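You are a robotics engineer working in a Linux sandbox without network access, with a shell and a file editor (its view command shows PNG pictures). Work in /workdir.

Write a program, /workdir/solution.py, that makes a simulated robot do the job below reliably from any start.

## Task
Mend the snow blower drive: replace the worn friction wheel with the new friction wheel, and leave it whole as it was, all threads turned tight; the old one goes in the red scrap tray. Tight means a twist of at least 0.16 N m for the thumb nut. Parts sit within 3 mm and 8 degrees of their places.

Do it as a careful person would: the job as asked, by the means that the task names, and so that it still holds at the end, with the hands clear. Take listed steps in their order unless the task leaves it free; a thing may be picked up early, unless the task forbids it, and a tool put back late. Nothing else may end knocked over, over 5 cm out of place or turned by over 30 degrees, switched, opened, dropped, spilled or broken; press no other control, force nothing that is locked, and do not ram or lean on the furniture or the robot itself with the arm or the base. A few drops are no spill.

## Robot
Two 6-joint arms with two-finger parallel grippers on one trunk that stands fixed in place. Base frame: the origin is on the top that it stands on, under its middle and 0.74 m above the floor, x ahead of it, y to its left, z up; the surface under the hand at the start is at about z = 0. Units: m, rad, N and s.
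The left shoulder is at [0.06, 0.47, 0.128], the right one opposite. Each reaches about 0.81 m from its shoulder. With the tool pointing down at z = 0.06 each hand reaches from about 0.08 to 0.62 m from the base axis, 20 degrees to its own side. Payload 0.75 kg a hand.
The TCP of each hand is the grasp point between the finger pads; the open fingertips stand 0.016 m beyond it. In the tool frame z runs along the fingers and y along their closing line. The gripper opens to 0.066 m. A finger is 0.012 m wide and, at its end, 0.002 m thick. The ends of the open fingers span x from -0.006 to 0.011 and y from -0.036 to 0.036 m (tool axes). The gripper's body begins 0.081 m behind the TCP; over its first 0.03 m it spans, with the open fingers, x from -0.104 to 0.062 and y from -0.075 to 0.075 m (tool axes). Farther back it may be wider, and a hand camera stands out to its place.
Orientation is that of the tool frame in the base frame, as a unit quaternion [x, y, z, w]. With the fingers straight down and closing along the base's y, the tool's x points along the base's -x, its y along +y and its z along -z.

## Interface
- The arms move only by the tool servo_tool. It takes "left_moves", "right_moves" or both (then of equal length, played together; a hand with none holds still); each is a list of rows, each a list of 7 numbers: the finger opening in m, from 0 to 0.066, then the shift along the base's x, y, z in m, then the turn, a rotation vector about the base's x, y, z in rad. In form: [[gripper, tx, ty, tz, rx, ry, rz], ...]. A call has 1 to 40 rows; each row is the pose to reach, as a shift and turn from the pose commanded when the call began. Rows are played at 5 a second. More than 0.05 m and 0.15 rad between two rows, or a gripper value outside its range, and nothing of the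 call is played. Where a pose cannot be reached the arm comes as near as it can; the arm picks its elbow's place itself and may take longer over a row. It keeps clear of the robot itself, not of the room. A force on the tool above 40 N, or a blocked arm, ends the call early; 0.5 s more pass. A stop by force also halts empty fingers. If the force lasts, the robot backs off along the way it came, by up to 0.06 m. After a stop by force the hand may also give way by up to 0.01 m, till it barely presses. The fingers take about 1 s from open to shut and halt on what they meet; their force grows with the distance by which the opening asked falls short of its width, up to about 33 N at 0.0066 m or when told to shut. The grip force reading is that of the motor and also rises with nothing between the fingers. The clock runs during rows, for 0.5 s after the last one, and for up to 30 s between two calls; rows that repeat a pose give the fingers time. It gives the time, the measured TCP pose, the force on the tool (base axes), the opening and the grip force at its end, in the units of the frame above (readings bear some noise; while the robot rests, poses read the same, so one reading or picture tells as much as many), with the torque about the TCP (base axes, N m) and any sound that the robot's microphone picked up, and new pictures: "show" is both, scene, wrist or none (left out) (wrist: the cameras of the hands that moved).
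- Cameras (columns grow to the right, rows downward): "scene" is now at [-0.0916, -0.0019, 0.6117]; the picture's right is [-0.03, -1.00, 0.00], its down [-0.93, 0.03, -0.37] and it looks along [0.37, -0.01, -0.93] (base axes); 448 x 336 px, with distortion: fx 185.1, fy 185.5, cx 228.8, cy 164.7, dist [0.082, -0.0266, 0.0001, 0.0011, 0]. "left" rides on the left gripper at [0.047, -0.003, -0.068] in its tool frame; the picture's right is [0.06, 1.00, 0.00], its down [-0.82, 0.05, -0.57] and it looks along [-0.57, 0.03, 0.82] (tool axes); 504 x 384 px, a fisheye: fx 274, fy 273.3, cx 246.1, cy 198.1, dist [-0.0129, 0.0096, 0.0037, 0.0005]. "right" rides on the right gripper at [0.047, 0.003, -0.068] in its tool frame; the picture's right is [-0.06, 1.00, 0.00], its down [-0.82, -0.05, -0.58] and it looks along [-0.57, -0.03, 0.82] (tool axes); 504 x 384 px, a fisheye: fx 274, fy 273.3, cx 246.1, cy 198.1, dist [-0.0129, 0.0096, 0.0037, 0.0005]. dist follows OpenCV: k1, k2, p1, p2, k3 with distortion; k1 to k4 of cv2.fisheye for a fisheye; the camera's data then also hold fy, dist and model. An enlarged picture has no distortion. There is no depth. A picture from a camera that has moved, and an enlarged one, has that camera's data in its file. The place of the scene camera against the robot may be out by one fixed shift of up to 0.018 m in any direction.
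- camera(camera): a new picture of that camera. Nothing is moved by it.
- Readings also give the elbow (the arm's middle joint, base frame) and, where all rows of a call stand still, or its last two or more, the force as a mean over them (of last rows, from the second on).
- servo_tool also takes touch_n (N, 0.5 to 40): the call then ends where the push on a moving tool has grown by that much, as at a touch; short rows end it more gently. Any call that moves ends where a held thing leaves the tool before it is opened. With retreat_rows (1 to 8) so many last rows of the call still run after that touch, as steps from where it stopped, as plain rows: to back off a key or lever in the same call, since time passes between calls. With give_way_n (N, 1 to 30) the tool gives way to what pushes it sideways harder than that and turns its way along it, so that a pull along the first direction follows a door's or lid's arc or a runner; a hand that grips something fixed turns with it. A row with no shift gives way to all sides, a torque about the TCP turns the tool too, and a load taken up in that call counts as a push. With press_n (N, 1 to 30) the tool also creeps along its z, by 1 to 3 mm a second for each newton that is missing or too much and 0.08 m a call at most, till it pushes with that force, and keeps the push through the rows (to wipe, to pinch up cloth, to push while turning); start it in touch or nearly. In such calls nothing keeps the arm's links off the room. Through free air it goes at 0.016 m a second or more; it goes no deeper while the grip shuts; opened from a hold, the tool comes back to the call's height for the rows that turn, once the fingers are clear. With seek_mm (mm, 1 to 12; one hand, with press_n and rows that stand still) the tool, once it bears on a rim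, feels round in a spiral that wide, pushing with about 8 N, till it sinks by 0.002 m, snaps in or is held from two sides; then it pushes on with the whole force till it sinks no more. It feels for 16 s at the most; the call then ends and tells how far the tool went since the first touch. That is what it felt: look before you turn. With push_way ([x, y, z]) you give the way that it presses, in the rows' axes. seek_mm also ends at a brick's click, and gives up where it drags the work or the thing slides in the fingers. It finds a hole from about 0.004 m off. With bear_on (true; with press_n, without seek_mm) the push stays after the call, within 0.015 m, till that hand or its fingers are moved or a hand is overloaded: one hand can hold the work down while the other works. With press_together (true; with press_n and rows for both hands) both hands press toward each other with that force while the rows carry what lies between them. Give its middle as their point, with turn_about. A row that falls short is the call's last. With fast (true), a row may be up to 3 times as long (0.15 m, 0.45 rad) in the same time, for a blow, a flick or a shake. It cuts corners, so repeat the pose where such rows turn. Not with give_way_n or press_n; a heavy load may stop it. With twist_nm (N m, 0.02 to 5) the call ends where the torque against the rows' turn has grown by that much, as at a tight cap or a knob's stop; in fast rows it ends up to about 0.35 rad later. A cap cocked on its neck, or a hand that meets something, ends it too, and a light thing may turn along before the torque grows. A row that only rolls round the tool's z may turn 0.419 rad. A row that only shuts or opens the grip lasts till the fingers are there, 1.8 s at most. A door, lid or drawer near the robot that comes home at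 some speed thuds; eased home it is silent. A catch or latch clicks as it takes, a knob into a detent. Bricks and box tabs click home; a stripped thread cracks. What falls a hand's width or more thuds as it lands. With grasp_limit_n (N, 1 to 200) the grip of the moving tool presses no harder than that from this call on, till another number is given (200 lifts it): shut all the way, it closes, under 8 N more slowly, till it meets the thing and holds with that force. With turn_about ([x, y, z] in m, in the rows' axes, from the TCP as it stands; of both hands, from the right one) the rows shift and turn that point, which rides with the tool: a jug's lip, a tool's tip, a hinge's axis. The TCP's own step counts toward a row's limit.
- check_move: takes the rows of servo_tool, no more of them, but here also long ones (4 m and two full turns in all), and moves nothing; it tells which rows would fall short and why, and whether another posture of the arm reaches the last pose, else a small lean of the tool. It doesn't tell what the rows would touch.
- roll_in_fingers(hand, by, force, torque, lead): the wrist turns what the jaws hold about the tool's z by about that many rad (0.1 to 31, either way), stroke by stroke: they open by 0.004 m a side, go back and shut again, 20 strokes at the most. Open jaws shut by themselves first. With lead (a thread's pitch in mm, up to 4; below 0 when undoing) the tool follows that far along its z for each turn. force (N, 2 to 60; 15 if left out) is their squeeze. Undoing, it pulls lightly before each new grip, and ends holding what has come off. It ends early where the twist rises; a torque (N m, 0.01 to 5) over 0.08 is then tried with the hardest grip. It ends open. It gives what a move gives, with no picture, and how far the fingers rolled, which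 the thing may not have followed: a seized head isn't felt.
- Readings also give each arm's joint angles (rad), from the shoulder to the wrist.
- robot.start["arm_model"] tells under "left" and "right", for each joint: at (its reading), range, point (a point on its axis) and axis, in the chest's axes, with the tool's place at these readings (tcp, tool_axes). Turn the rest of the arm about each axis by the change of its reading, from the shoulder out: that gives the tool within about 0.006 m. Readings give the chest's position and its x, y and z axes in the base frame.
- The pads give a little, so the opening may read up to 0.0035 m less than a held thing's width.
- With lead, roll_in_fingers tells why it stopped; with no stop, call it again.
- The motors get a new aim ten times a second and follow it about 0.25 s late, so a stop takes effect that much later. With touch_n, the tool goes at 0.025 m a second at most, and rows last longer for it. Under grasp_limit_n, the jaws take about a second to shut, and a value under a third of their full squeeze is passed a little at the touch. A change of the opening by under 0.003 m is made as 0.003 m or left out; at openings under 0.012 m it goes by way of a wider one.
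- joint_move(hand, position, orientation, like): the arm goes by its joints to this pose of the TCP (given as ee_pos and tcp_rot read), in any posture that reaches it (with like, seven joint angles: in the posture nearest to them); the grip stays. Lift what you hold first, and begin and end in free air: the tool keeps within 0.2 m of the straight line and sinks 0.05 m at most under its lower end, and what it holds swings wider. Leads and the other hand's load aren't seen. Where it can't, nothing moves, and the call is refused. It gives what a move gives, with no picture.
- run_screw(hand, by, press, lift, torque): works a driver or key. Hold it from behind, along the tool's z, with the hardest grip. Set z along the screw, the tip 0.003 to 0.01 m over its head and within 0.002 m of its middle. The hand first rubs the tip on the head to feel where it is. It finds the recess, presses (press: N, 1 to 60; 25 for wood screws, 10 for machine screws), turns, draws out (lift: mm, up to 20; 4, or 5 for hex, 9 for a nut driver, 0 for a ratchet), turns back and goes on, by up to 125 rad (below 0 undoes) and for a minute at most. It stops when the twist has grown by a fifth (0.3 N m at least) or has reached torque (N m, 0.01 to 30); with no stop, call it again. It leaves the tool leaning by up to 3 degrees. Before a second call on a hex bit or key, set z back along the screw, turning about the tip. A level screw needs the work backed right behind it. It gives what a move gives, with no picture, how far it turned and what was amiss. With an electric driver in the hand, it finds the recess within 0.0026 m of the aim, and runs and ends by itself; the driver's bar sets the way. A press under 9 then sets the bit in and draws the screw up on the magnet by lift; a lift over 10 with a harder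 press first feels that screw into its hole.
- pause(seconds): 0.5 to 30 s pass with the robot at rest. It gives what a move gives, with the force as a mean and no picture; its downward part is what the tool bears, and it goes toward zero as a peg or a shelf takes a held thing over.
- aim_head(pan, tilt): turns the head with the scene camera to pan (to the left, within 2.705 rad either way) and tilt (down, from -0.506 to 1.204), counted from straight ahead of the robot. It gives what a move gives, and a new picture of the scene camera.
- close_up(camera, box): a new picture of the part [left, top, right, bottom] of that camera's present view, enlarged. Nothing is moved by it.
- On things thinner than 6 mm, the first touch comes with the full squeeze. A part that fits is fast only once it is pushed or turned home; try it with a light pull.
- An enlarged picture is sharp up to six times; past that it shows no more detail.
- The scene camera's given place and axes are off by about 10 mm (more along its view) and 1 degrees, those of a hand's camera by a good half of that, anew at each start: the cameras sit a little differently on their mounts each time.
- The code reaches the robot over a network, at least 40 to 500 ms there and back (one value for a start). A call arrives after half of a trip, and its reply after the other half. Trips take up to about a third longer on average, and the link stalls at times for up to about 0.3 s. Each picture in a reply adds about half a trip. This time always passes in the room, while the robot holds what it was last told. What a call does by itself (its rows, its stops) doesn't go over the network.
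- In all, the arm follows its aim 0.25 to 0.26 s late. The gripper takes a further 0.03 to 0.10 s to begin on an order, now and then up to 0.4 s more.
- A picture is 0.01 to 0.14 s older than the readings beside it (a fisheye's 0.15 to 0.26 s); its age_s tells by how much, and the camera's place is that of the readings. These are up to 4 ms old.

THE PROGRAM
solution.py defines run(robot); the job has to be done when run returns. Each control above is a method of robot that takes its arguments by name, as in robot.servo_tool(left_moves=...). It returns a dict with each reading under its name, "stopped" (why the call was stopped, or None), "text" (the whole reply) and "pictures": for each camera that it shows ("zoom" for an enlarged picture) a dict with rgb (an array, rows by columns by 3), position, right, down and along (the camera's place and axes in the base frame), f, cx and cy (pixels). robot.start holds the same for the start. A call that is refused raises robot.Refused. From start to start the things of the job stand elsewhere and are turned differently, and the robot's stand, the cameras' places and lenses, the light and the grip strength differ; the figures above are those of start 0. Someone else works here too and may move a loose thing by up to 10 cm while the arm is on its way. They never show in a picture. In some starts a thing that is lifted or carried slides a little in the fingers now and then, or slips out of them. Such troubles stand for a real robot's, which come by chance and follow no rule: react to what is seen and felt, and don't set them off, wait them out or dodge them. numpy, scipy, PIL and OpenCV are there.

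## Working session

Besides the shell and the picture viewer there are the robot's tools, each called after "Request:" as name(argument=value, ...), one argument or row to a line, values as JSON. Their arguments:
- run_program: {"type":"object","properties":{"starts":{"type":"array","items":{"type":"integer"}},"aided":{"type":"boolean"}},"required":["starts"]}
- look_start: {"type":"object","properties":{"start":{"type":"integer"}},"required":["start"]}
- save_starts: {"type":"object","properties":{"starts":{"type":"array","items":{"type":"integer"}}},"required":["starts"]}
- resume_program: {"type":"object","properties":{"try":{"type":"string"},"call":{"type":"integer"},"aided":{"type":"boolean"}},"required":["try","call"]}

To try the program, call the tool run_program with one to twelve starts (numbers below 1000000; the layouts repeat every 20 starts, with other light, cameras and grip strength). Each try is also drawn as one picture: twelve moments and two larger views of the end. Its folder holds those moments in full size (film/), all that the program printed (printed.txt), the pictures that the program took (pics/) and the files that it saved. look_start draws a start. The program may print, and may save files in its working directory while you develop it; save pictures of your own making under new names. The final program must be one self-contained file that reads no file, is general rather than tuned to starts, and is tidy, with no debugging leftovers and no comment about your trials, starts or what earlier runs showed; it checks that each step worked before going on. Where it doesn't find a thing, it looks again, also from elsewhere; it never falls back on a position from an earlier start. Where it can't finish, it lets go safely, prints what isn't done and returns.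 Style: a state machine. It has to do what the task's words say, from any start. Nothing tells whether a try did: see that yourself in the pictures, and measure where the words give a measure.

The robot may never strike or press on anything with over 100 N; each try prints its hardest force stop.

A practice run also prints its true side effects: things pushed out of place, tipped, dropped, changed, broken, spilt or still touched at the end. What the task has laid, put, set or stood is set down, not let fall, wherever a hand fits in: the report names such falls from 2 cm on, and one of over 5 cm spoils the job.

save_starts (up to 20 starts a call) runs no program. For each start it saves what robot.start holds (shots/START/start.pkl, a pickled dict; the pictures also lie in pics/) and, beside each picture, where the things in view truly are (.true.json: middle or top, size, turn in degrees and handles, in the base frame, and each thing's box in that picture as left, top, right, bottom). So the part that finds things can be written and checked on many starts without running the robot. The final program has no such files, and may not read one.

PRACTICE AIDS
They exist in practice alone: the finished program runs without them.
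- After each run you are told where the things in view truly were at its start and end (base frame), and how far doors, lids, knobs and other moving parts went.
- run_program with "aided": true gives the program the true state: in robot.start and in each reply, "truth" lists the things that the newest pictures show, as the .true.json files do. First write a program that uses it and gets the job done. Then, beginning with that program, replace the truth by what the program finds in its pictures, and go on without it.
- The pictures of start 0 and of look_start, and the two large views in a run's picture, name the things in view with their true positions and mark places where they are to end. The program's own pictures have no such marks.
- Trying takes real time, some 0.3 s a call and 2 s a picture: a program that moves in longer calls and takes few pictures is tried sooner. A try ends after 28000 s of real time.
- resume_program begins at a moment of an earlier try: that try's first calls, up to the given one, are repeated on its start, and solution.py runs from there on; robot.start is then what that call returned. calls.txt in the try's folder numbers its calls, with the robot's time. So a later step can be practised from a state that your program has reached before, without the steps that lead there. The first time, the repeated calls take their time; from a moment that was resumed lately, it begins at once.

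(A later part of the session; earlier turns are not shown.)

Request:
run_program(
  starts=[416,417,418,419,420,421,422,423,424,425,426,427],
)

```text
start 416: the program ran to its end; ended at 1660 s after 874 calls; force stops 0; side effects: none; picture: runs/072_start416/film.png
truly, at the start (base frame, m): new friction wheel middle [0.101, -0.247, 0.012], turned -57.0 degrees; clamp plate middle [0.19, -0.05, 0.061], turned -90.0 degrees; thumb nut middle [0.24, -0.05, 0.073], turned -90.0 degrees; thumb nut middle [0.165, -0.007, 0.073], turned -90.0 degrees; thumb nut middle [0.165, -0.093, 0.073], turned -90.0 degrees; ball bearing middle [0.19, -0.05, 0.111], turned -90.0 degrees; worn friction wheel middle [0.19, -0.05, 0.062], turned -90.0 degrees; scrap top [0.18, 0.22, 0.004], turned -90.0 degrees; leaflet middle [0.428, 0.288, 0.133], turned -83.0 degrees; red scrap tray middle [0.18, 0.22, 0.013], turned -90.0 degrees
truly, at the end (base frame, m): new friction wheel middle [0.19, -0.05, 0.062], turned -91.0 degrees; clamp plate middle [0.19, -0.05, 0.061], turned 29.0 degrees; thumb nut middle [0.24, -0.05, 0.073], turned 127.0 degrees; thumb nut middle [0.165, -0.007, 0.073], turned -15.0 degrees; thumb nut middle [0.165, -0.093, 0.073], turned -116.0 degrees; ball bearing middle [0.19, -0.05, 0.111], turned -87.0 degrees; worn friction wheel middle [0.178, 0.223, 0.016], turned -155.0 degrees; scrap top [0.18, 0.22, 0.004], turned -90.0 degrees; leaflet middle [0.428, 0.288, 0.133], turned -83.0 degrees; red scrap tray middle [0.18, 0.22, 0.013], turned -90.0 degrees
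While trying to put the clamp plate on: the clamp plate has moved.
The new friction wheel is on, the drive is whole and tight, and the worn wheel is in the scrap tray.

start 417: the program ran to its end; ended at 1754 s after 853 calls; force stops 0; side effects: none; picture: runs/072_start417/film.png
truly, at the start (base frame, m): new friction wheel middle [0.209, -0.265, 0.012], turned 104.0 degrees; clamp plate middle [0.19, -0.05, 0.061], turned -90.0 degrees; thumb nut middle [0.24, -0.05, 0.073], turned -90.0 degrees; thumb nut middle [0.165, -0.007, 0.073], turned -90.0 degrees; thumb nut middle [0.165, -0.093, 0.073], turned -90.0 degrees; ball bearing middle [0.19, -0.05, 0.111], turned -90.0 degrees; worn friction wheel middle [0.19, -0.05, 0.062], turned -90.0 degrees; scrap top [0.18, 0.22, 0.004], turned -90.0 degrees; leaflet middle [0.391, 0.236, 0.133], turned -91.0 degrees; red scrap tray middle [0.18, 0.22, 0.013], turned -90.0 degrees
truly, at the end (base frame, m): new friction wheel middle [0.19, -0.05, 0.062], turned 29.0 degrees; clamp plate middle [0.19, -0.05, 0.061], turned -91.0 degrees; thumb nut middle [0.24, -0.05, 0.073], turned -129.0 degrees; thumb nut middle [0.165, -0.007, 0.073], turned -131.0 degrees; thumb nut middle [0.165, -0.093, 0.073], turned -158.0 degrees; ball bearing middle [0.19, -0.05, 0.111], turned -91.0 degrees; worn friction wheel middle [0.177, 0.22, 0.016], turned -121.0 degrees; scrap top [0.18, 0.22, 0.004], turned -90.0 degrees; leaflet middle [0.391, 0.236, 0.133], turned -91.0 degrees; red scrap tray middle [0.18, 0.22, 0.013], turned -90.0 degrees
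The new friction wheel is on, the drive is whole and tight, and the worn wheel is in the scrap tray.

start 418: the program ran to its end; ended at 1748 s after 892 calls; force stops 0; side effects: none; picture: runs/072_start418/film.png
truly, at the start (base frame, m): new friction wheel middle [0.092, -0.259, 0.012], turned 146.0 degrees; clamp plate middle [0.24, 0.0, 0.061], turned -90.0 degrees; thumb nut middle [0.29, 0.0, 0.073], turned -90.0 degrees; thumb nut middle [0.215, 0.043, 0.073], turned -90.0 degrees; thumb nut middle [0.215, -0.043, 0.073], turned -90.0 degrees; ball bearing middle [0.24, 0.0, 0.111], turned -90.0 degrees; worn friction wheel middle [0.24, 0.0, 0.062], turned -90.0 degrees; scrap top [0.23, 0.27, 0.004], turned -90.0 degrees; red scrap tray middle [0.23, 0.27, 0.013], turned -90.0 degrees; leaflet middle [0.481, 0.314, 0.133], turned -88.0 degrees
truly, at the end (base frame, m): new friction wheel middle [0.24, 0.0, 0.062], turned -91.0 degrees; clamp plate middle [0.24, 0.0, 0.061], turned -90.0 degrees; thumb nut middle [0.29, 0.0, 0.073], turned 101.0 degrees; thumb nut middle [0.215, 0.043, 0.073], turned -18.0 degrees; thumb nut middle [0.215, -0.043, 0.073], turned -104.0 degrees; ball bearing middle [0.24, 0.0, 0.111], turned -90.0 degrees; worn friction wheel middle [0.227, 0.271, 0.016], turned -59.0 degrees; scrap top [0.23, 0.27, 0.004], turned -90.0 degrees; leaflet middle [0.481, 0.314, 0.133], turned -88.0 degrees; red scrap tray middle [0.23, 0.27, 0.013], turned -90.0 degrees
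The new friction wheel is on, the drive is whole and tight, and the worn wheel is in the scrap tray.

start 419: the program ran to its end; ended at 1596 s after 875 calls; force stops 0; side effects: none; picture: runs/072_start419/film.png
truly, at the start (base frame, m): new friction wheel middle [0.095, -0.174, 0.012], turned -64.0 degrees; clamp plate middle [0.24, -0.1, 0.061], turned -90.0 degrees; thumb nut middle [0.29, -0.1, 0.073], turned -90.0 degrees; thumb nut middle [0.215, -0.057, 0.073], turned -90.0 degrees; thumb nut middle [0.215, -0.143, 0.073], turned -90.0 degrees; ball bearing middle [0.24, -0.1, 0.111], turned -90.0 degrees; worn friction wheel middle [0.24, -0.1, 0.062], turned -90.0 degrees; scrap top [0.23, 0.17, 0.004], turned -90.0 degrees; leaflet middle [0.496, 0.142, 0.133], turned -90.0 degrees; red scrap tray middle [0.23, 0.17, 0.013], turned -90.0 degrees
truly, at the end (base frame, m): new friction wheel middle [0.24, -0.101, 0.062], turned 30.0 degrees; clamp plate middle [0.24, -0.101, 0.061], turned -89.0 degrees; thumb nut middle [0.29, -0.1, 0.073], turned 122.0 degrees; thumb nut middle [0.215, -0.057, 0.073], turned 61.0 degrees; thumb nut middle [0.215, -0.143, 0.073], turned -125.0 degrees; ball bearing middle [0.24, -0.1, 0.111], turned -91.0 degrees; worn friction wheel middle [0.228, 0.168, 0.016], turned -80.0 degrees; scrap top [0.23, 0.17, 0.004], turned -90.0 degrees; red scrap tray middle [0.23, 0.17, 0.013], turned -90.0 degrees; leaflet middle [0.496, 0.142, 0.133], turned -90.0 degrees
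The new friction wheel is on, the drive is whole and tight, and the worn wheel is in the scrap tray.

start 420: the program ran to its end; ended at 1732 s after 871 calls; force stops 0; side effects: none; picture: runs/072_start420/film.png
truly, at the start (base frame, m): new friction wheel middle [0.067, -0.276, 0.012], turned 172.0 degrees; clamp plate middle [0.29, -0.1, 0.061], turned -90.0 degrees; thumb nut middle [0.34, -0.1, 0.073], turned -90.0 degrees; thumb nut middle [0.265, -0.057, 0.073], turned -90.0 degrees; thumb nut middle [0.265, -0.143, 0.073], turned -90.0 degrees; ball bearing middle [0.29, -0.1, 0.111], turned -90.0 degrees; worn friction wheel middle [0.29, -0.1, 0.062], turned -90.0 degrees; scrap top [0.28, 0.17, 0.004], turned -90.0 degrees; red scrap tray middle [0.28, 0.17, 0.013], turned -90.0 degrees; leaflet middle [0.534, 0.114, 0.133], turned -82.0 degrees
truly, at the end (base frame, m): new friction wheel middle [0.29, -0.1, 0.062], turned -90.0 degrees; clamp plate middle [0.289, -0.1, 0.061], turned -90.0 degrees; thumb nut middle [0.34, -0.1, 0.073], turned -148.0 degrees; thumb nut middle [0.265, -0.057, 0.073], turned -170.0 degrees; thumb nut middle [0.265, -0.143, 0.073], turned -125.0 degrees; ball bearing middle [0.29, -0.1, 0.111], turned -94.0 degrees; worn friction wheel middle [0.281, 0.171, 0.016], turned -68.0 degrees; scrap top [0.28, 0.17, 0.004], turned -90.0 degrees; red scrap tray middle [0.28, 0.17, 0.013], turned -90.0 degrees
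The new friction wheel is on, the drive is whole and tight, and the worn wheel is in the scrap tray.

start 421: the program ran to its end; ended at 1541 s after 859 calls; force stops 0; side effects: none; picture: runs/072_start421/film.png
truly, at the start (base frame, m): new friction wheel middle [0.189, -0.258, 0.012], turned 61.0 degrees; clamp plate middle [0.29, 0.0, 0.061], turned -90.0 degrees; thumb nut middle [0.34, 0.0, 0.073], turned -90.0 degrees; thumb nut middle [0.265, 0.043, 0.073], turned -90.0 degrees; thumb nut middle [0.265, -0.043, 0.073], turned -90.0 degrees; ball bearing middle [0.29, 0.0, 0.111], turned -90.0 degrees; worn friction wheel middle [0.29, 0.0, 0.062], turned -90.0 degrees; scrap top [0.28, 0.27, 0.004], turned -90.0 degrees; leaflet middle [0.517, 0.139, 0.133], turned -87.0 degrees; red scrap tray middle [0.28, 0.27, 0.013], turned -90.0 degrees
truly, at the end (base frame, m): new friction wheel middle [0.29, -0.001, 0.062], turned 30.0 degrees; clamp plate middle [0.29, -0.001, 0.061], turned -90.0 degrees; thumb nut middle [0.34, 0.0, 0.073], turned -46.0 degrees; thumb nut middle [0.265, 0.043, 0.073], turned -133.0 degrees; thumb nut middle [0.265, -0.043, 0.073], turned -102.0 degrees; ball bearing middle [0.29, 0.0, 0.111], turned -90.0 degrees; worn friction wheel middle [0.277, 0.27, 0.016], turned -121.0 degrees; scrap top [0.28, 0.27, 0.004], turned -90.0 degrees; red scrap tray middle [0.28, 0.27, 0.013], turned -90.0 degrees
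The new friction wheel is on, the drive is whole and tight, and the worn wheel is in the scrap tray.

start 422: the program ran to its end; ended at 1588 s after 840 calls; force stops 0; side effects: none; picture: runs/072_start422/film.png
truly, at the start (base frame, m): new friction wheel middle [0.423, -0.23, 0.012], turned -14.0 degrees; clamp plate middle [0.29, -0.05, 0.061], turned -90.0 degrees; thumb nut middle [0.34, -0.05, 0.073], turned -90.0 degrees; thumb nut middle [0.265, -0.007, 0.073], turned -90.0 degrees; thumb nut middle [0.265, -0.093, 0.073], turned -90.0 degrees; ball bearing middle [0.29, -0.05, 0.111], turned -90.0 degrees; worn friction wheel middle [0.29, -0.05, 0.062], turned -90.0 degrees; scrap top [0.28, 0.22, 0.004], turned -90.0 degrees; leaflet middle [0.522, 0.105, 0.133], turned -82.0 degrees; red scrap tray middle [0.28, 0.22, 0.013], turned -90.0 degrees
truly, at the end (base frame, m): new friction wheel middle [0.29, -0.051, 0.062], turned 30.0 degrees; clamp plate middle [0.291, -0.05, 0.061], turned -90.0 degrees; thumb nut middle [0.34, -0.05, 0.073], turned -86.0 degrees; thumb nut middle [0.265, -0.007, 0.073], turned -176.0 degrees; thumb nut middle [0.265, -0.093, 0.073], turned -124.0 degrees; ball bearing middle [0.29, -0.05, 0.111], turned -91.0 degrees; worn friction wheel middle [0.279, 0.22, 0.016], turned -110.0 degrees; scrap top [0.28, 0.22, 0.004], turned -90.0 degrees; red scrap tray middle [0.28, 0.22, 0.013], turned -90.0 degrees
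The new friction wheel is on, the drive is whole and tight, and the worn wheel is in the scrap tray.

start 423: the program ran to its end; ended at 1589 s after 875 calls; force stops 0; side effects: none; picture: runs/072_start423/film.png
truly, at the start (base frame, m): new friction wheel middle [0.183, -0.149, 0.012], turned -76.0 degrees; clamp plate middle [0.34, -0.1, 0.061], turned -90.0 degrees; thumb nut middle [0.39, -0.1, 0.073], turned -90.0 degrees; thumb nut middle [0.315, -0.057, 0.073], turned -90.0 degrees; thumb nut middle [0.315, -0.143, 0.073], turned -90.0 degrees; ball bearing middle [0.34, -0.1, 0.111], turned -90.0 degrees; worn friction wheel middle [0.34, -0.1, 0.062], turned -90.0 degrees; scrap top [0.33, 0.17, 0.004], turned -90.0 degrees; red scrap tray middle [0.33, 0.17, 0.013], turned -90.0 degrees
truly, at the end (base frame, m): new friction wheel middle [0.34, -0.101, 0.062], turned 30.0 degrees; clamp plate middle [0.34, -0.101, 0.061], turned -90.0 degrees; thumb nut middle [0.39, -0.1, 0.073], turned -174.0 degrees; thumb nut middle [0.315, -0.057, 0.073], turned -146.0 degrees; thumb nut middle [0.315, -0.143, 0.073], turned -125.0 degrees; ball bearing middle [0.34, -0.1, 0.111], turned -93.0 degrees; worn friction wheel middle [0.324, 0.163, 0.016], turned -84.0 degrees; scrap top [0.33, 0.17, 0.004], turned -90.0 degrees; red scrap tray middle [0.33, 0.17, 0.013], turned -90.0 degrees
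The new friction wheel is on, the drive is whole and tight, and the worn wheel is in the scrap tray.

start 424: the program ran to its end; ended at 1536 s after 885 calls; force stops 0; side effects: none; picture: runs/072_start424/film.png
truly, at the start (base frame, m): new friction wheel middle [0.192, -0.284, 0.012], turned -155.0 degrees; clamp plate middle [0.24, 0.0, 0.061], turned -90.0 degrees; thumb nut middle [0.29, 0.0, 0.073], turned -90.0 degrees; thumb nut middle [0.215, 0.043, 0.073], turned -90.0 degrees; thumb nut middle [0.215, -0.043, 0.073], turned -90.0 degrees; ball bearing middle [0.24, 0.0, 0.111], turned -90.0 degrees; worn friction wheel middle [0.24, 0.0, 0.062], turned -90.0 degrees; scrap top [0.23, 0.27, 0.004], turned -90.0 degrees; leaflet middle [0.463, 0.149, 0.133], turned -88.0 degrees; red scrap tray middle [0.23, 0.27, 0.013], turned -90.0 degrees
truly, at the end (base frame, m): new friction wheel middle [0.24, 0.0, 0.062], turned -91.0 degrees; clamp plate middle [0.241, -0.001, 0.061], turned -90.0 degrees; thumb nut middle [0.29, 0.0, 0.073], turned -93.0 degrees; thumb nut middle [0.215, 0.043, 0.073], turned -118.0 degrees; thumb nut middle [0.215, -0.043, 0.073], turned 117.0 degrees; ball bearing middle [0.24, 0.0, 0.111], turned -85.0 degrees; worn friction wheel middle [0.23, 0.271, 0.016], turned -119.0 degrees; scrap top [0.23, 0.27, 0.004], turned -90.0 degrees; red scrap tray middle [0.23, 0.27, 0.013], turned -90.0 degrees; leaflet middle [0.463, 0.149, 0.133], turned -88.0 degrees
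While trying to put the clamp plate on: the clamp plate slipped out of the fingers.
While trying to screw the thumb nuts on tight: the thumb nut has moved.
The new friction wheel is on, the drive is whole and tight, and the worn wheel is in the scrap tray.

start 425: the program ran to its end; ended at 1548 s after 901 calls; force stops 0; side effects: none; picture: runs/072_start425/film.png
truly, at the start (base frame, m): new friction wheel middle [0.147, -0.174, 0.012], turned -158.0 degrees; clamp plate middle [0.29, 0.05, 0.061], turned -90.0 degrees; thumb nut middle [0.34, 0.05, 0.073], turned -90.0 degrees; thumb nut middle [0.265, 0.093, 0.073], turned -90.0 degrees; thumb nut middle [0.265, 0.007, 0.073], turned -90.0 degrees; ball bearing middle [0.29, 0.05, 0.111], turned -90.0 degrees; worn friction wheel middle [0.29, 0.05, 0.062], turned -90.0 degrees; scrap top [0.28, 0.32, 0.004], turned -90.0 degrees; red scrap tray middle [0.28, 0.32, 0.013], turned -90.0 degrees; leaflet middle [0.552, 0.269, 0.133], turned -89.0 degrees
truly, at the end (base frame, m): new friction wheel middle [0.29, 0.05, 0.062], turned 149.0 degrees; clamp plate middle [0.29, 0.05, 0.061], turned -90.0 degrees; thumb nut middle [0.34, 0.05, 0.073], turned 37.0 degrees; thumb nut middle [0.265, 0.093, 0.073], turned -120.0 degrees; thumb nut middle [0.265, 0.007, 0.073], turned -110.0 degrees; ball bearing middle [0.29, 0.05, 0.111], turned -2.0 degrees; worn friction wheel middle [0.281, 0.319, 0.016], turned -89.0 degrees; scrap top [0.28, 0.32, 0.004], turned -90.0 degrees; red scrap tray middle [0.28, 0.32, 0.013], turned -90.0 degrees; leaflet middle [0.552, 0.269, 0.133], turned -89.0 degrees
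While trying to pull the bearing off: the bearing slipped out of the fingers.
While trying to put the bearing on: no hand can move the bearing from where it is.
The new friction wheel is on, the drive is whole and tight, and the worn wheel is in the scrap tray.

start 426: the program ran to its end; ended at 1641 s after 966 calls; force stops 0; side effects: none; picture: runs/072_start426/film.png
truly, at the start (base frame, m): new friction wheel middle [0.193, -0.207, 0.012], turned -52.0 degrees; clamp plate middle [0.24, 0.0, 0.061], turned -90.0 degrees; thumb nut middle [0.29, 0.0, 0.073], turned -90.0 degrees; thumb nut middle [0.215, 0.043, 0.073], turned -90.0 degrees; thumb nut middle [0.215, -0.043, 0.073], turned -90.0 degrees; ball bearing middle [0.24, 0.0, 0.111], turned -90.0 degrees; worn friction wheel middle [0.24, 0.0, 0.062], turned -90.0 degrees; scrap top [0.23, 0.27, 0.004], turned -90.0 degrees; leaflet middle [0.483, 0.251, 0.133], turned -86.0 degrees; red scrap tray middle [0.23, 0.27, 0.013], turned -90.0 degrees
truly, at the end (base frame, m): new friction wheel middle [0.24, 0.0, 0.062], turned -90.0 degrees; clamp plate middle [0.24, 0.001, 0.061], turned -90.0 degrees; thumb nut middle [0.29, 0.0, 0.073], turned -141.0 degrees; thumb nut middle [0.215, 0.043, 0.073], turned 122.0 degrees; thumb nut middle [0.215, -0.043, 0.073], turned -118.0 degrees; ball bearing middle [0.24, 0.0, 0.111], turned -89.0 degrees; worn friction wheel middle [0.23, 0.272, 0.016], turned -99.0 degrees; scrap top [0.23, 0.27, 0.004], turned -90.0 degrees; red scrap tray middle [0.23, 0.27, 0.013], turned -90.0 degrees; leaflet middle [0.483, 0.251, 0.133], turned -86.0 degrees
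The new friction wheel is on, the drive is whole and tight, and the worn wheel is in the scrap tray.

start 427: the program ran to its end; ended at 1473 s after 857 calls; force stops 0; side effects: none; picture: runs/072_start427/film.png
truly, at the start (base frame, m): new friction wheel middle [0.236, -0.288, 0.012], turned 33.0 degrees; clamp plate middle [0.29, 0.0, 0.061], turned -90.0 degrees; thumb nut middle [0.34, 0.0, 0.073], turned -90.0 degrees; thumb nut middle [0.265, 0.043, 0.073], turned -90.0 degrees; thumb nut middle [0.265, -0.043, 0.073], turned -90.0 degrees; ball bearing middle [0.29, 0.0, 0.111], turned -90.0 degrees; worn friction wheel middle [0.29, 0.0, 0.062], turned -90.0 degrees; scrap top [0.28, 0.27, 0.004], turned -90.0 degrees; leaflet middle [0.507, 0.214, 0.133], turned -86.0 degrees; red scrap tray middle [0.28, 0.27, 0.013], turned -90.0 degrees
truly, at the end (base frame, m): new friction wheel middle [0.291, 0.0, 0.062], turned 30.0 degrees; clamp plate middle [0.29, -0.001, 0.061], turned -90.0 degrees; thumb nut middle [0.34, 0.0, 0.073], turned -97.0 degrees; thumb nut middle [0.265, 0.043, 0.073], turned -124.0 degrees; thumb nut middle [0.265, -0.043, 0.073], turned -91.0 degrees; ball bearing middle [0.29, 0.0, 0.111], turned -91.0 degrees; worn friction wheel middle [0.276, 0.266, 0.016], turned -132.0 degrees; scrap top [0.28, 0.27, 0.004], turned -90.0 degrees; red scrap tray middle [0.28, 0.27, 0.013], turned -90.0 degrees; leaflet middle [0.507, 0.214, 0.133], turned -86.0 degrees
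The new friction wheel is on, the drive is whole and tight, and the worn wheel is in the scrap tray.
```

Request:
run_program(
  starts=[428,429,430,431,432,433,434,435,437,445,449,457],
)

```text
start 428: the program ran to its end; ended at 1770 s after 880 calls; force stops 0; side effects: none; picture: runs/073_start428/film.png
truly, at the start (base frame, m): new friction wheel middle [0.335, -0.183, 0.012], turned -32.0 degrees; clamp plate middle [0.19, -0.05, 0.061], turned -90.0 degrees; thumb nut middle [0.24, -0.05, 0.073], turned -90.0 degrees; thumb nut middle [0.165, -0.007, 0.073], turned -90.0 degrees; thumb nut middle [0.165, -0.093, 0.073], turned -90.0 degrees; ball bearing middle [0.19, -0.05, 0.111], turned -90.0 degrees; worn friction wheel middle [0.19, -0.05, 0.062], turned -90.0 degrees; scrap top [0.18, 0.22, 0.004], turned -90.0 degrees; leaflet middle [0.425, 0.247, 0.133], turned -81.0 degrees; red scrap tray middle [0.18, 0.22, 0.013], turned -90.0 degrees
truly, at the end (base frame, m): new friction wheel middle [0.191, -0.05, 0.062], turned 30.0 degrees; clamp plate middle [0.19, -0.05, 0.061], turned -91.0 degrees; thumb nut middle [0.24, -0.05, 0.073], turned 127.0 degrees; thumb nut middle [0.165, -0.007, 0.073], turned -117.0 degrees; thumb nut middle [0.165, -0.093, 0.073], turned -105.0 degrees; ball bearing middle [0.19, -0.05, 0.111], turned -97.0 degrees; worn friction wheel middle [0.179, 0.221, 0.016], turned -159.0 degrees; scrap top [0.18, 0.22, 0.004], turned -90.0 degrees; leaflet middle [0.425, 0.247, 0.133], turned -81.0 degrees; red scrap tray middle [0.18, 0.22, 0.013], turned -90.0 degrees
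While trying to put the clamp plate on: the clamp plate slipped out of the fingers.
The new friction wheel is on, the drive is whole and tight, and the worn wheel is in the scrap tray.

start 429: the program ran to its end; ended at 1986 s after 910 calls; force stops 0; side effects: none; picture: runs/073_start429/film.png
truly, at the start (base frame, m): new friction wheel middle [0.207, -0.291, 0.012], turned -125.0 degrees; clamp plate middle [0.29, 0.05, 0.061], turned -90.0 degrees; thumb nut middle [0.34, 0.05, 0.073], turned -90.0 degrees; thumb nut middle [0.265, 0.093, 0.073], turned -90.0 degrees; thumb nut middle [0.265, 0.007, 0.073], turned -90.0 degrees; ball bearing middle [0.29, 0.05, 0.111], turned -90.0 degrees; worn friction wheel middle [0.29, 0.05, 0.062], turned -90.0 degrees; scrap top [0.28, 0.32, 0.004], turned -90.0 degrees; red scrap tray middle [0.28, 0.32, 0.013], turned -90.0 degrees; leaflet middle [0.54, 0.29, 0.133], turned -89.0 degrees
truly, at the end (base frame, m): new friction wheel middle [0.29, 0.049, 0.062], turned -90.0 degrees; clamp plate middle [0.291, 0.05, 0.061], turned -90.0 degrees; thumb nut middle [0.34, 0.05, 0.073], turned -58.0 degrees; thumb nut middle [0.265, 0.093, 0.073], turned -111.0 degrees; thumb nut middle [0.265, 0.007, 0.073], turned -111.0 degrees; ball bearing middle [0.29, 0.05, 0.111], turned -89.0 degrees; worn friction wheel middle [0.278, 0.317, 0.016], turned -100.0 degrees; scrap top [0.28, 0.32, 0.004], turned -90.0 degrees; red scrap tray middle [0.28, 0.32, 0.013], turned -90.0 degrees; leaflet middle [0.54, 0.29, 0.133], turned -89.0 degrees
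While trying to put the new wheel on: the new wheel slipped out of the fingers.
While trying to put the bearing on: the bearing slipped out of the fingers.
The new friction wheel is on, the drive is whole and tight, and the worn wheel is in the scrap tray.

start 430: the program ran to its end; ended at 1515 s after 884 calls; force stops 0; side effects: none; picture: runs/073_start430/film.png
truly, at the start (base frame, m): new friction wheel middle [0.088, -0.245, 0.012], turned 174.0 degrees; clamp plate middle [0.24, 0.0, 0.061], turned -90.0 degrees; thumb nut middle [0.29, 0.0, 0.073], turned -90.0 degrees; thumb nut middle [0.215, 0.043, 0.073], turned -90.0 degrees; thumb nut middle [0.215, -0.043, 0.073], turned -90.0 degrees; ball bearing middle [0.24, 0.0, 0.111], turned -90.0 degrees; worn friction wheel middle [0.24, 0.0, 0.062], turned -90.0 degrees; scrap top [0.23, 0.27, 0.004], turned -90.0 degrees; leaflet middle [0.478, 0.259, 0.133], turned -87.0 degrees; red scrap tray middle [0.23, 0.27, 0.013], turned -90.0 degrees
truly, at the end (base frame, m): new friction wheel middle [0.24, 0.0, 0.062], turned 149.0 degrees; clamp plate middle [0.24, 0.001, 0.061], turned -90.0 degrees; thumb nut middle [0.29, 0.0, 0.073], turned 178.0 degrees; thumb nut middle [0.215, 0.043, 0.073], turned -129.0 degrees; thumb nut middle [0.215, -0.043, 0.073], turned -115.0 degrees; ball bearing middle [0.24, 0.0, 0.111], turned -90.0 degrees; worn friction wheel middle [0.231, 0.271, 0.016], turned -94.0 degrees; scrap top [0.23, 0.27, 0.004], turned -90.0 degrees; red scrap tray middle [0.23, 0.27, 0.013], turned -90.0 degrees; leaflet middle [0.478, 0.259, 0.133], turned -87.0 degrees
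While trying to put the clamp plate on: the clamp plate slipped out of the fingers.
The new friction wheel is on, the drive is whole and tight, and the worn wheel is in the scrap tray.

start 431: the program ran to its end; ended at 1597 s after 839 calls; force stops 0; side effects: none; picture: runs/073_start431/film.png
truly, at the start (base frame, m): new friction wheel middle [0.218, -0.355, 0.012], turned -75.0 degrees; clamp plate middle [0.24, 0.0, 0.061], turned -90.0 degrees; thumb nut middle [0.29, 0.0, 0.073], turned -90.0 degrees; thumb nut middle [0.215, 0.043, 0.073], turned -90.0 degrees; thumb nut middle [0.215, -0.043, 0.073], turned -90.0 degrees; ball bearing middle [0.24, 0.0, 0.111], turned -90.0 degrees; worn friction wheel middle [0.24, 0.0, 0.062], turned -90.0 degrees; scrap top [0.23, 0.27, 0.004], turned -90.0 degrees; red scrap tray middle [0.23, 0.27, 0.013], turned -90.0 degrees; leaflet middle [0.503, 0.316, 0.133], turned -89.0 degrees
truly, at the end (base frame, m): new friction wheel middle [0.239, 0.0, 0.062], turned -90.0 degrees; clamp plate middle [0.24, -0.001, 0.061], turned -90.0 degrees; thumb nut middle [0.29, 0.0, 0.073], turned 165.0 degrees; thumb nut middle [0.215, 0.043, 0.073], turned 177.0 degrees; thumb nut middle [0.215, -0.043, 0.073], turned -123.0 degrees; ball bearing middle [0.24, 0.0, 0.111], turned -88.0 degrees; worn friction wheel middle [0.227, 0.269, 0.016], turned -91.0 degrees; scrap top [0.23, 0.27, 0.004], turned -90.0 degrees; leaflet middle [0.503, 0.316, 0.133], turned -89.0 degrees; red scrap tray middle [0.23, 0.27, 0.013], turned -90.0 degrees
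The new friction wheel is on, the drive is whole and tight, and the worn wheel is in the scrap tray.

start 432: the program ran to its end; ended at 1914 s after 929 calls; force stops 0; side effects: none; picture: runs/073_start432/film.png
truly, at the start (base frame, m): new friction wheel middle [0.222, -0.208, 0.012], turned 115.0 degrees; clamp plate middle [0.34, -0.05, 0.061], turned -90.0 degrees; thumb nut middle [0.39, -0.05, 0.073], turned -90.0 degrees; thumb nut middle [0.315, -0.007, 0.073], turned -90.0 degrees; thumb nut middle [0.315, -0.093, 0.073], turned -90.0 degrees; ball bearing middle [0.34, -0.05, 0.111], turned -90.0 degrees; worn friction wheel middle [0.34, -0.05, 0.062], turned -90.0 degrees; scrap top [0.33, 0.22, 0.004], turned -90.0 degrees; red scrap tray middle [0.33, 0.22, 0.013], turned -90.0 degrees; leaflet middle [0.585, 0.123, 0.133], turned -97.0 degrees
truly, at the end (base frame, m): new friction wheel middle [0.34, -0.051, 0.062], turned 150.0 degrees; clamp plate middle [0.34, -0.051, 0.061], turned -90.0 degrees; thumb nut middle [0.39, -0.05, 0.073], turned 83.0 degrees; thumb nut middle [0.315, -0.007, 0.073], turned -161.0 degrees; thumb nut middle [0.315, -0.093, 0.073], turned -138.0 degrees; ball bearing middle [0.34, -0.05, 0.111], turned -90.0 degrees; worn friction wheel middle [0.329, 0.219, 0.016], turned -61.0 degrees; scrap top [0.33, 0.22, 0.004], turned -90.0 degrees; red scrap tray middle [0.33, 0.22, 0.013], turned -90.0 degrees
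While trying to screw the thumb nuts on tight: the thumb nut slipped out of the fingers.
The new friction wheel is on, the drive is whole and tight, and the worn wheel is in the scrap tray.

start 433: the program ran to its end; ended at 1544 s after 885 calls; force stops 0; side effects: none; picture: runs/073_start433/film.png
truly, at the start (base frame, m): new friction wheel middle [0.235, -0.223, 0.012], turned -36.0 degrees; clamp plate middle [0.29, 0.05, 0.061], turned -90.0 degrees; thumb nut middle [0.34, 0.05, 0.073], turned -90.0 degrees; thumb nut middle [0.265, 0.093, 0.073], turned -90.0 degrees; thumb nut middle [0.265, 0.007, 0.073], turned -90.0 degrees; ball bearing middle [0.29, 0.05, 0.111], turned -90.0 degrees; worn friction wheel middle [0.29, 0.05, 0.062], turned -90.0 degrees; scrap top [0.28, 0.32, 0.004], turned -90.0 degrees; red scrap tray middle [0.28, 0.32, 0.013], turned -90.0 degrees; leaflet middle [0.532, 0.342, 0.133], turned -80.0 degrees
truly, at the end (base frame, m): new friction wheel middle [0.29, 0.05, 0.062], turned 150.0 degrees; clamp plate middle [0.29, 0.05, 0.061], turned 150.0 degrees; thumb nut middle [0.34, 0.05, 0.073], turned 3.0 degrees; thumb nut middle [0.265, 0.093, 0.073], turned -39.0 degrees; thumb nut middle [0.265, 0.007, 0.073], turned -118.0 degrees; ball bearing middle [0.29, 0.05, 0.111], turned -89.0 degrees; worn friction wheel middle [0.278, 0.319, 0.016], turned -110.0 degrees; scrap top [0.28, 0.32, 0.004], turned -90.0 degrees; red scrap tray middle [0.28, 0.32, 0.013], turned -90.0 degrees; leaflet middle [0.532, 0.342, 0.133], turned -80.0 degrees
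While trying to screw the thumb nuts on tight: the thumb nut has moved.
While trying to screw the thumb nuts on tight: the thumb nut is not where it was.
The new friction wheel is on, the drive is whole and tight, and the worn wheel is in the scrap tray.

start 434: the program ran to its end; ended at 1470 s after 865 calls; force stops 0; side effects: none; picture: runs/073_start434/film.png
truly, at the start (base frame, m): new friction wheel middle [0.279, -0.272, 0.012], turned -32.0 degrees; clamp plate middle [0.29, -0.05, 0.061], turned -90.0 degrees; thumb nut middle [0.34, -0.05, 0.073], turned -90.0 degrees; thumb nut middle [0.265, -0.007, 0.073], turned -90.0 degrees; thumb nut middle [0.265, -0.093, 0.073], turned -90.0 degrees; ball bearing middle [0.29, -0.05, 0.111], turned -90.0 degrees; worn friction wheel middle [0.29, -0.05, 0.062], turned -90.0 degrees; scrap top [0.28, 0.22, 0.004], turned -90.0 degrees; leaflet middle [0.524, 0.121, 0.133], turned -93.0 degrees; red scrap tray middle [0.28, 0.22, 0.013], turned -90.0 degrees
truly, at the end (base frame, m): new friction wheel middle [0.29, -0.05, 0.062], turned 31.0 degrees; clamp plate middle [0.29, -0.051, 0.061], turned -90.0 degrees; thumb nut middle [0.34, -0.05, 0.073], turned -116.0 degrees; thumb nut middle [0.265, -0.007, 0.073], turned -161.0 degrees; thumb nut middle [0.265, -0.093, 0.073], turned -90.0 degrees; ball bearing middle [0.29, -0.05, 0.111], turned -90.0 degrees; worn friction wheel middle [0.282, 0.22, 0.016], turned 41.0 degrees; scrap top [0.28, 0.22, 0.004], turned -90.0 degrees; red scrap tray middle [0.28, 0.22, 0.013], turned -90.0 degrees
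The new friction wheel is on, the drive is whole and tight, and the worn wheel is in the scrap tray.

start 435: the program ran to its end; ended at 1722 s after 859 calls; force stops 0; side effects: none; picture: runs/073_start435/film.png
truly, at the start (base frame, m): new friction wheel middle [0.137, -0.295, 0.012], turned -136.0 degrees; clamp plate middle [0.29, 0.05, 0.061], turned -90.0 degrees; thumb nut middle [0.34, 0.05, 0.073], turned -90.0 degrees; thumb nut middle [0.265, 0.093, 0.073], turned -90.0 degrees; thumb nut middle [0.265, 0.007, 0.073], turned -90.0 degrees; ball bearing middle [0.29, 0.05, 0.111], turned -90.0 degrees; worn friction wheel middle [0.29, 0.05, 0.062], turned -90.0 degrees; scrap top [0.28, 0.32, 0.004], turned -90.0 degrees; red scrap tray middle [0.28, 0.32, 0.013], turned -90.0 degrees; leaflet middle [0.511, 0.388, 0.133], turned -93.0 degrees
truly, at the end (base frame, m): new friction wheel middle [0.29, 0.049, 0.062], turned 31.0 degrees; clamp plate middle [0.29, 0.049, 0.061], turned -90.0 degrees; thumb nut middle [0.34, 0.05, 0.073], turned 27.0 degrees; thumb nut middle [0.265, 0.093, 0.073], turned -132.0 degrees; thumb nut middle [0.265, 0.007, 0.073], turned -116.0 degrees; ball bearing middle [0.29, 0.05, 0.111], turned -92.0 degrees; worn friction wheel middle [0.28, 0.321, 0.016], turned -139.0 degrees; scrap top [0.28, 0.32, 0.004], turned -90.0 degrees; leaflet middle [0.511, 0.388, 0.133], turned -93.0 degrees; red scrap tray middle [0.28, 0.32, 0.013], turned -90.0 degrees
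The new friction wheel is on, the drive is whole and tight, and the worn wheel is in the scrap tray.

start 437: the program ran to its end; ended at 1890 s after 1010 calls; force stops 0; side effects: none; picture: runs/073_start437/film.png
truly, at the start (base frame, m): new friction wheel middle [0.209, -0.265, 0.012], turned 104.0 degrees; clamp plate middle [0.19, -0.05, 0.061], turned -90.0 degrees; thumb nut middle [0.24, -0.05, 0.073], turned -90.0 degrees; thumb nut middle [0.165, -0.007, 0.073], turned -90.0 degrees; thumb nut middle [0.165, -0.093, 0.073], turned -90.0 degrees; ball bearing middle [0.19, -0.05, 0.111], turned -90.0 degrees; worn friction wheel middle [0.19, -0.05, 0.062], turned -90.0 degrees; scrap top [0.18, 0.22, 0.004], turned -90.0 degrees; leaflet middle [0.391, 0.236, 0.133], turned -91.0 degrees; red scrap tray middle [0.18, 0.22, 0.013], turned -90.0 degrees
truly, at the end (base frame, m): new friction wheel middle [0.19, -0.05, 0.062], turned 29.0 degrees; clamp plate middle [0.19, -0.051, 0.061], turned -91.0 degrees; thumb nut middle [0.24, -0.05, 0.073], turned -109.0 degrees; thumb nut middle [0.165, -0.007, 0.073], turned -69.0 degrees; thumb nut middle [0.165, -0.093, 0.073], turned -96.0 degrees; ball bearing middle [0.19, -0.05, 0.111], turned -89.0 degrees; worn friction wheel middle [0.178, 0.217, 0.016], turned -120.0 degrees; scrap top [0.18, 0.22, 0.004], turned -90.0 degrees; leaflet middle [0.396, 0.235, 0.133], turned -93.0 degrees; red scrap tray middle [0.18, 0.22, 0.013], turned -90.0 degrees
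While trying to take the thumb nuts off: the thumb nut slipped out of the fingers.
While trying to pick up a fallen part: the fingers did not close on the thumb nut.
While trying to pick up a fallen part: the thumb nut slipped out of the fingers.
While trying to pick up a fallen part: the thumb nut is not where it was.
The new friction wheel is on, the drive is whole and tight, and the worn wheel is in the scrap tray.

start 445: the program ran to its end; ended at 1461 s after 845 calls; force stops 0; side effects: none; picture: runs/073_start445/film.png
truly, at the start (base frame, m): new friction wheel middle [0.147, -0.174, 0.012], turned -158.0 degrees; clamp plate middle [0.29, 0.05, 0.061], turned -90.0 degrees; thumb nut middle [0.34, 0.05, 0.073], turned -90.0 degrees; thumb nut middle [0.265, 0.093, 0.073], turned -90.0 degrees; thumb nut middle [0.265, 0.007, 0.073], turned -90.0 degrees; ball bearing middle [0.29, 0.05, 0.111], turned -90.0 degrees; worn friction wheel middle [0.29, 0.05, 0.062], turned -90.0 degrees; scrap top [0.28, 0.32, 0.004], turned -90.0 degrees; red scrap tray middle [0.28, 0.32, 0.013], turned -90.0 degrees; leaflet middle [0.552, 0.269, 0.133], turned -89.0 degrees
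truly, at the end (base frame, m): new friction wheel middle [0.29, 0.05, 0.062], turned 151.0 degrees; clamp plate middle [0.29, 0.049, 0.061], turned -90.0 degrees; thumb nut middle [0.34, 0.05, 0.073], turned 35.0 degrees; thumb nut middle [0.265, 0.093, 0.073], turned -132.0 degrees; thumb nut middle [0.265, 0.007, 0.073], turned -101.0 degrees; ball bearing middle [0.29, 0.05, 0.111], turned -173.0 degrees; worn friction wheel middle [0.281, 0.321, 0.016], turned -40.0 degrees; scrap top [0.28, 0.32, 0.004], turned -90.0 degrees; red scrap tray middle [0.28, 0.32, 0.013], turned -90.0 degrees; leaflet middle [0.552, 0.269, 0.133], turned -89.0 degrees
While trying to pull the bearing off: the bearing slipped out of the fingers.
The new friction wheel is on, the drive is whole and tight, and the worn wheel is in the scrap tray.

start 449: the program ran to its end; ended at 1954 s after 921 calls; force stops 0; side effects: none; picture: runs/073_start449/film.png
truly, at the start (base frame, m): new friction wheel middle [0.207, -0.291, 0.012], turned -125.0 degrees; clamp plate middle [0.29, 0.05, 0.061], turned -90.0 degrees; thumb nut middle [0.34, 0.05, 0.073], turned -90.0 degrees; thumb nut middle [0.265, 0.093, 0.073], turned -90.0 degrees; thumb nut middle [0.265, 0.007, 0.073], turned -90.0 degrees; ball bearing middle [0.29, 0.05, 0.111], turned -90.0 degrees; worn friction wheel middle [0.29, 0.05, 0.062], turned -90.0 degrees; scrap top [0.28, 0.32, 0.004], turned -90.0 degrees; leaflet middle [0.54, 0.29, 0.133], turned -89.0 degrees; red scrap tray middle [0.28, 0.32, 0.013], turned -90.0 degrees
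truly, at the end (base frame, m): new friction wheel middle [0.289, 0.049, 0.062], turned 30.0 degrees; clamp plate middle [0.29, 0.049, 0.061], turned 30.0 degrees; thumb nut middle [0.34, 0.05, 0.073], turned 25.0 degrees; thumb nut middle [0.265, 0.093, 0.073], turned -124.0 degrees; thumb nut middle [0.265, 0.007, 0.073], turned -103.0 degrees; ball bearing middle [0.29, 0.05, 0.111], turned -90.0 degrees; worn friction wheel middle [0.276, 0.32, 0.016], turned -40.0 degrees; scrap top [0.28, 0.32, 0.004], turned -90.0 degrees; red scrap tray middle [0.28, 0.32, 0.013], turned -90.0 degrees; leaflet middle [0.54, 0.29, 0.133], turned -89.0 degrees
While trying to pull the bearing off: the bearing slipped out of the fingers.
While trying to put the worn wheel in the scrap tray: the worn wheel slipped out of the fingers.
While trying to put the clamp plate on: the clamp plate slipped out of the fingers.
The new friction wheel is on, the drive is whole and tight, and the worn wheel is in the scrap tray.

start 457: the program ran to its end; ended at 1566 s after 852 calls; force stops 0; side effects: none; picture: runs/073_start457/film.png
truly, at the start (base frame, m): new friction wheel middle [0.209, -0.265, 0.012], turned 104.0 degrees; clamp plate middle [0.19, -0.05, 0.061], turned -90.0 degrees; thumb nut middle [0.24, -0.05, 0.073], turned -90.0 degrees; thumb nut middle [0.165, -0.007, 0.073], turned -90.0 degrees; thumb nut middle [0.165, -0.093, 0.073], turned -90.0 degrees; ball bearing middle [0.19, -0.05, 0.111], turned -90.0 degrees; worn friction wheel middle [0.19, -0.05, 0.062], turned -90.0 degrees; scrap top [0.18, 0.22, 0.004], turned -90.0 degrees; leaflet middle [0.391, 0.236, 0.133], turned -91.0 degrees; red scrap tray middle [0.18,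 0.22, 0.013], turned -90.0 degrees
truly, at the end (base frame, m): new friction wheel middle [0.19, -0.05, 0.062], turned 29.0 degrees; clamp plate middle [0.19, -0.05, 0.061], turned -91.0 degrees; thumb nut middle [0.24, -0.05, 0.073], turned -128.0 degrees; thumb nut middle [0.165, -0.007, 0.073], turned -76.0 degrees; thumb nut middle [0.165, -0.093, 0.073], turned -139.0 degrees; ball bearing middle [0.19, -0.05, 0.111], turned -81.0 degrees; worn friction wheel middle [0.177, 0.218, 0.016], turned -131.0 degrees; scrap top [0.18, 0.22, 0.004], turned -90.0 degrees; leaflet middle [0.391, 0.236, 0.133], turned -91.0 degrees; red scrap tray middle [0.18, 0.22, 0.013], turned -90.0 degrees
The new friction wheel is on, the drive is whole and tight, and the worn wheel is in the scrap tray.
```

```bash
cd /workdir && md5sum solution.py dev/final_v6.py && python3 -m py_compile solution.py && wc -l solution.py && ls runs | tail -30 && grep -nE "open\(|pickle|truth|\.save\(|imwrite" solution.py
```

```text
058a162502dca57086bb4cab91e90d58  solution.py
058a162502dca57086bb4cab91e90d58  dev/final_v6.py
1935 solution.py
071_start330
071_start331
071_start332
071_start333
071_start334
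071_start335
072_start416
072_start417
072_start418
072_start419
072_start420
072_start421
072_start422
072_start423
072_start424
072_start425
072_start426
072_start427
073_start428
073_start429
073_start430
073_start431
073_start432
073_start433
073_start434
073_start435
073_start437
073_start445
073_start449
073_start457
```

View /workdir/runs/073_start437/film.png

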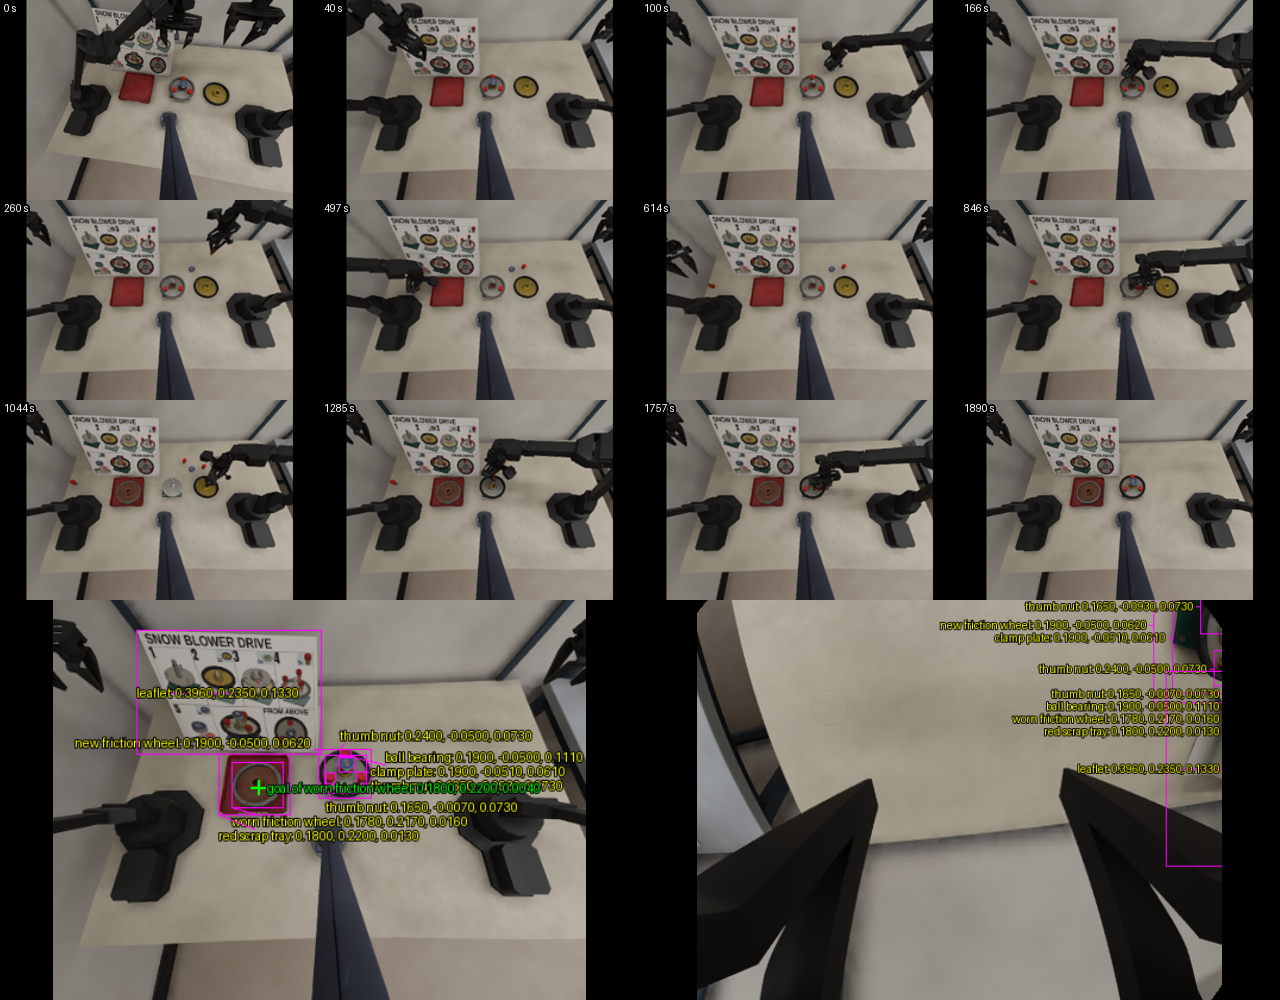

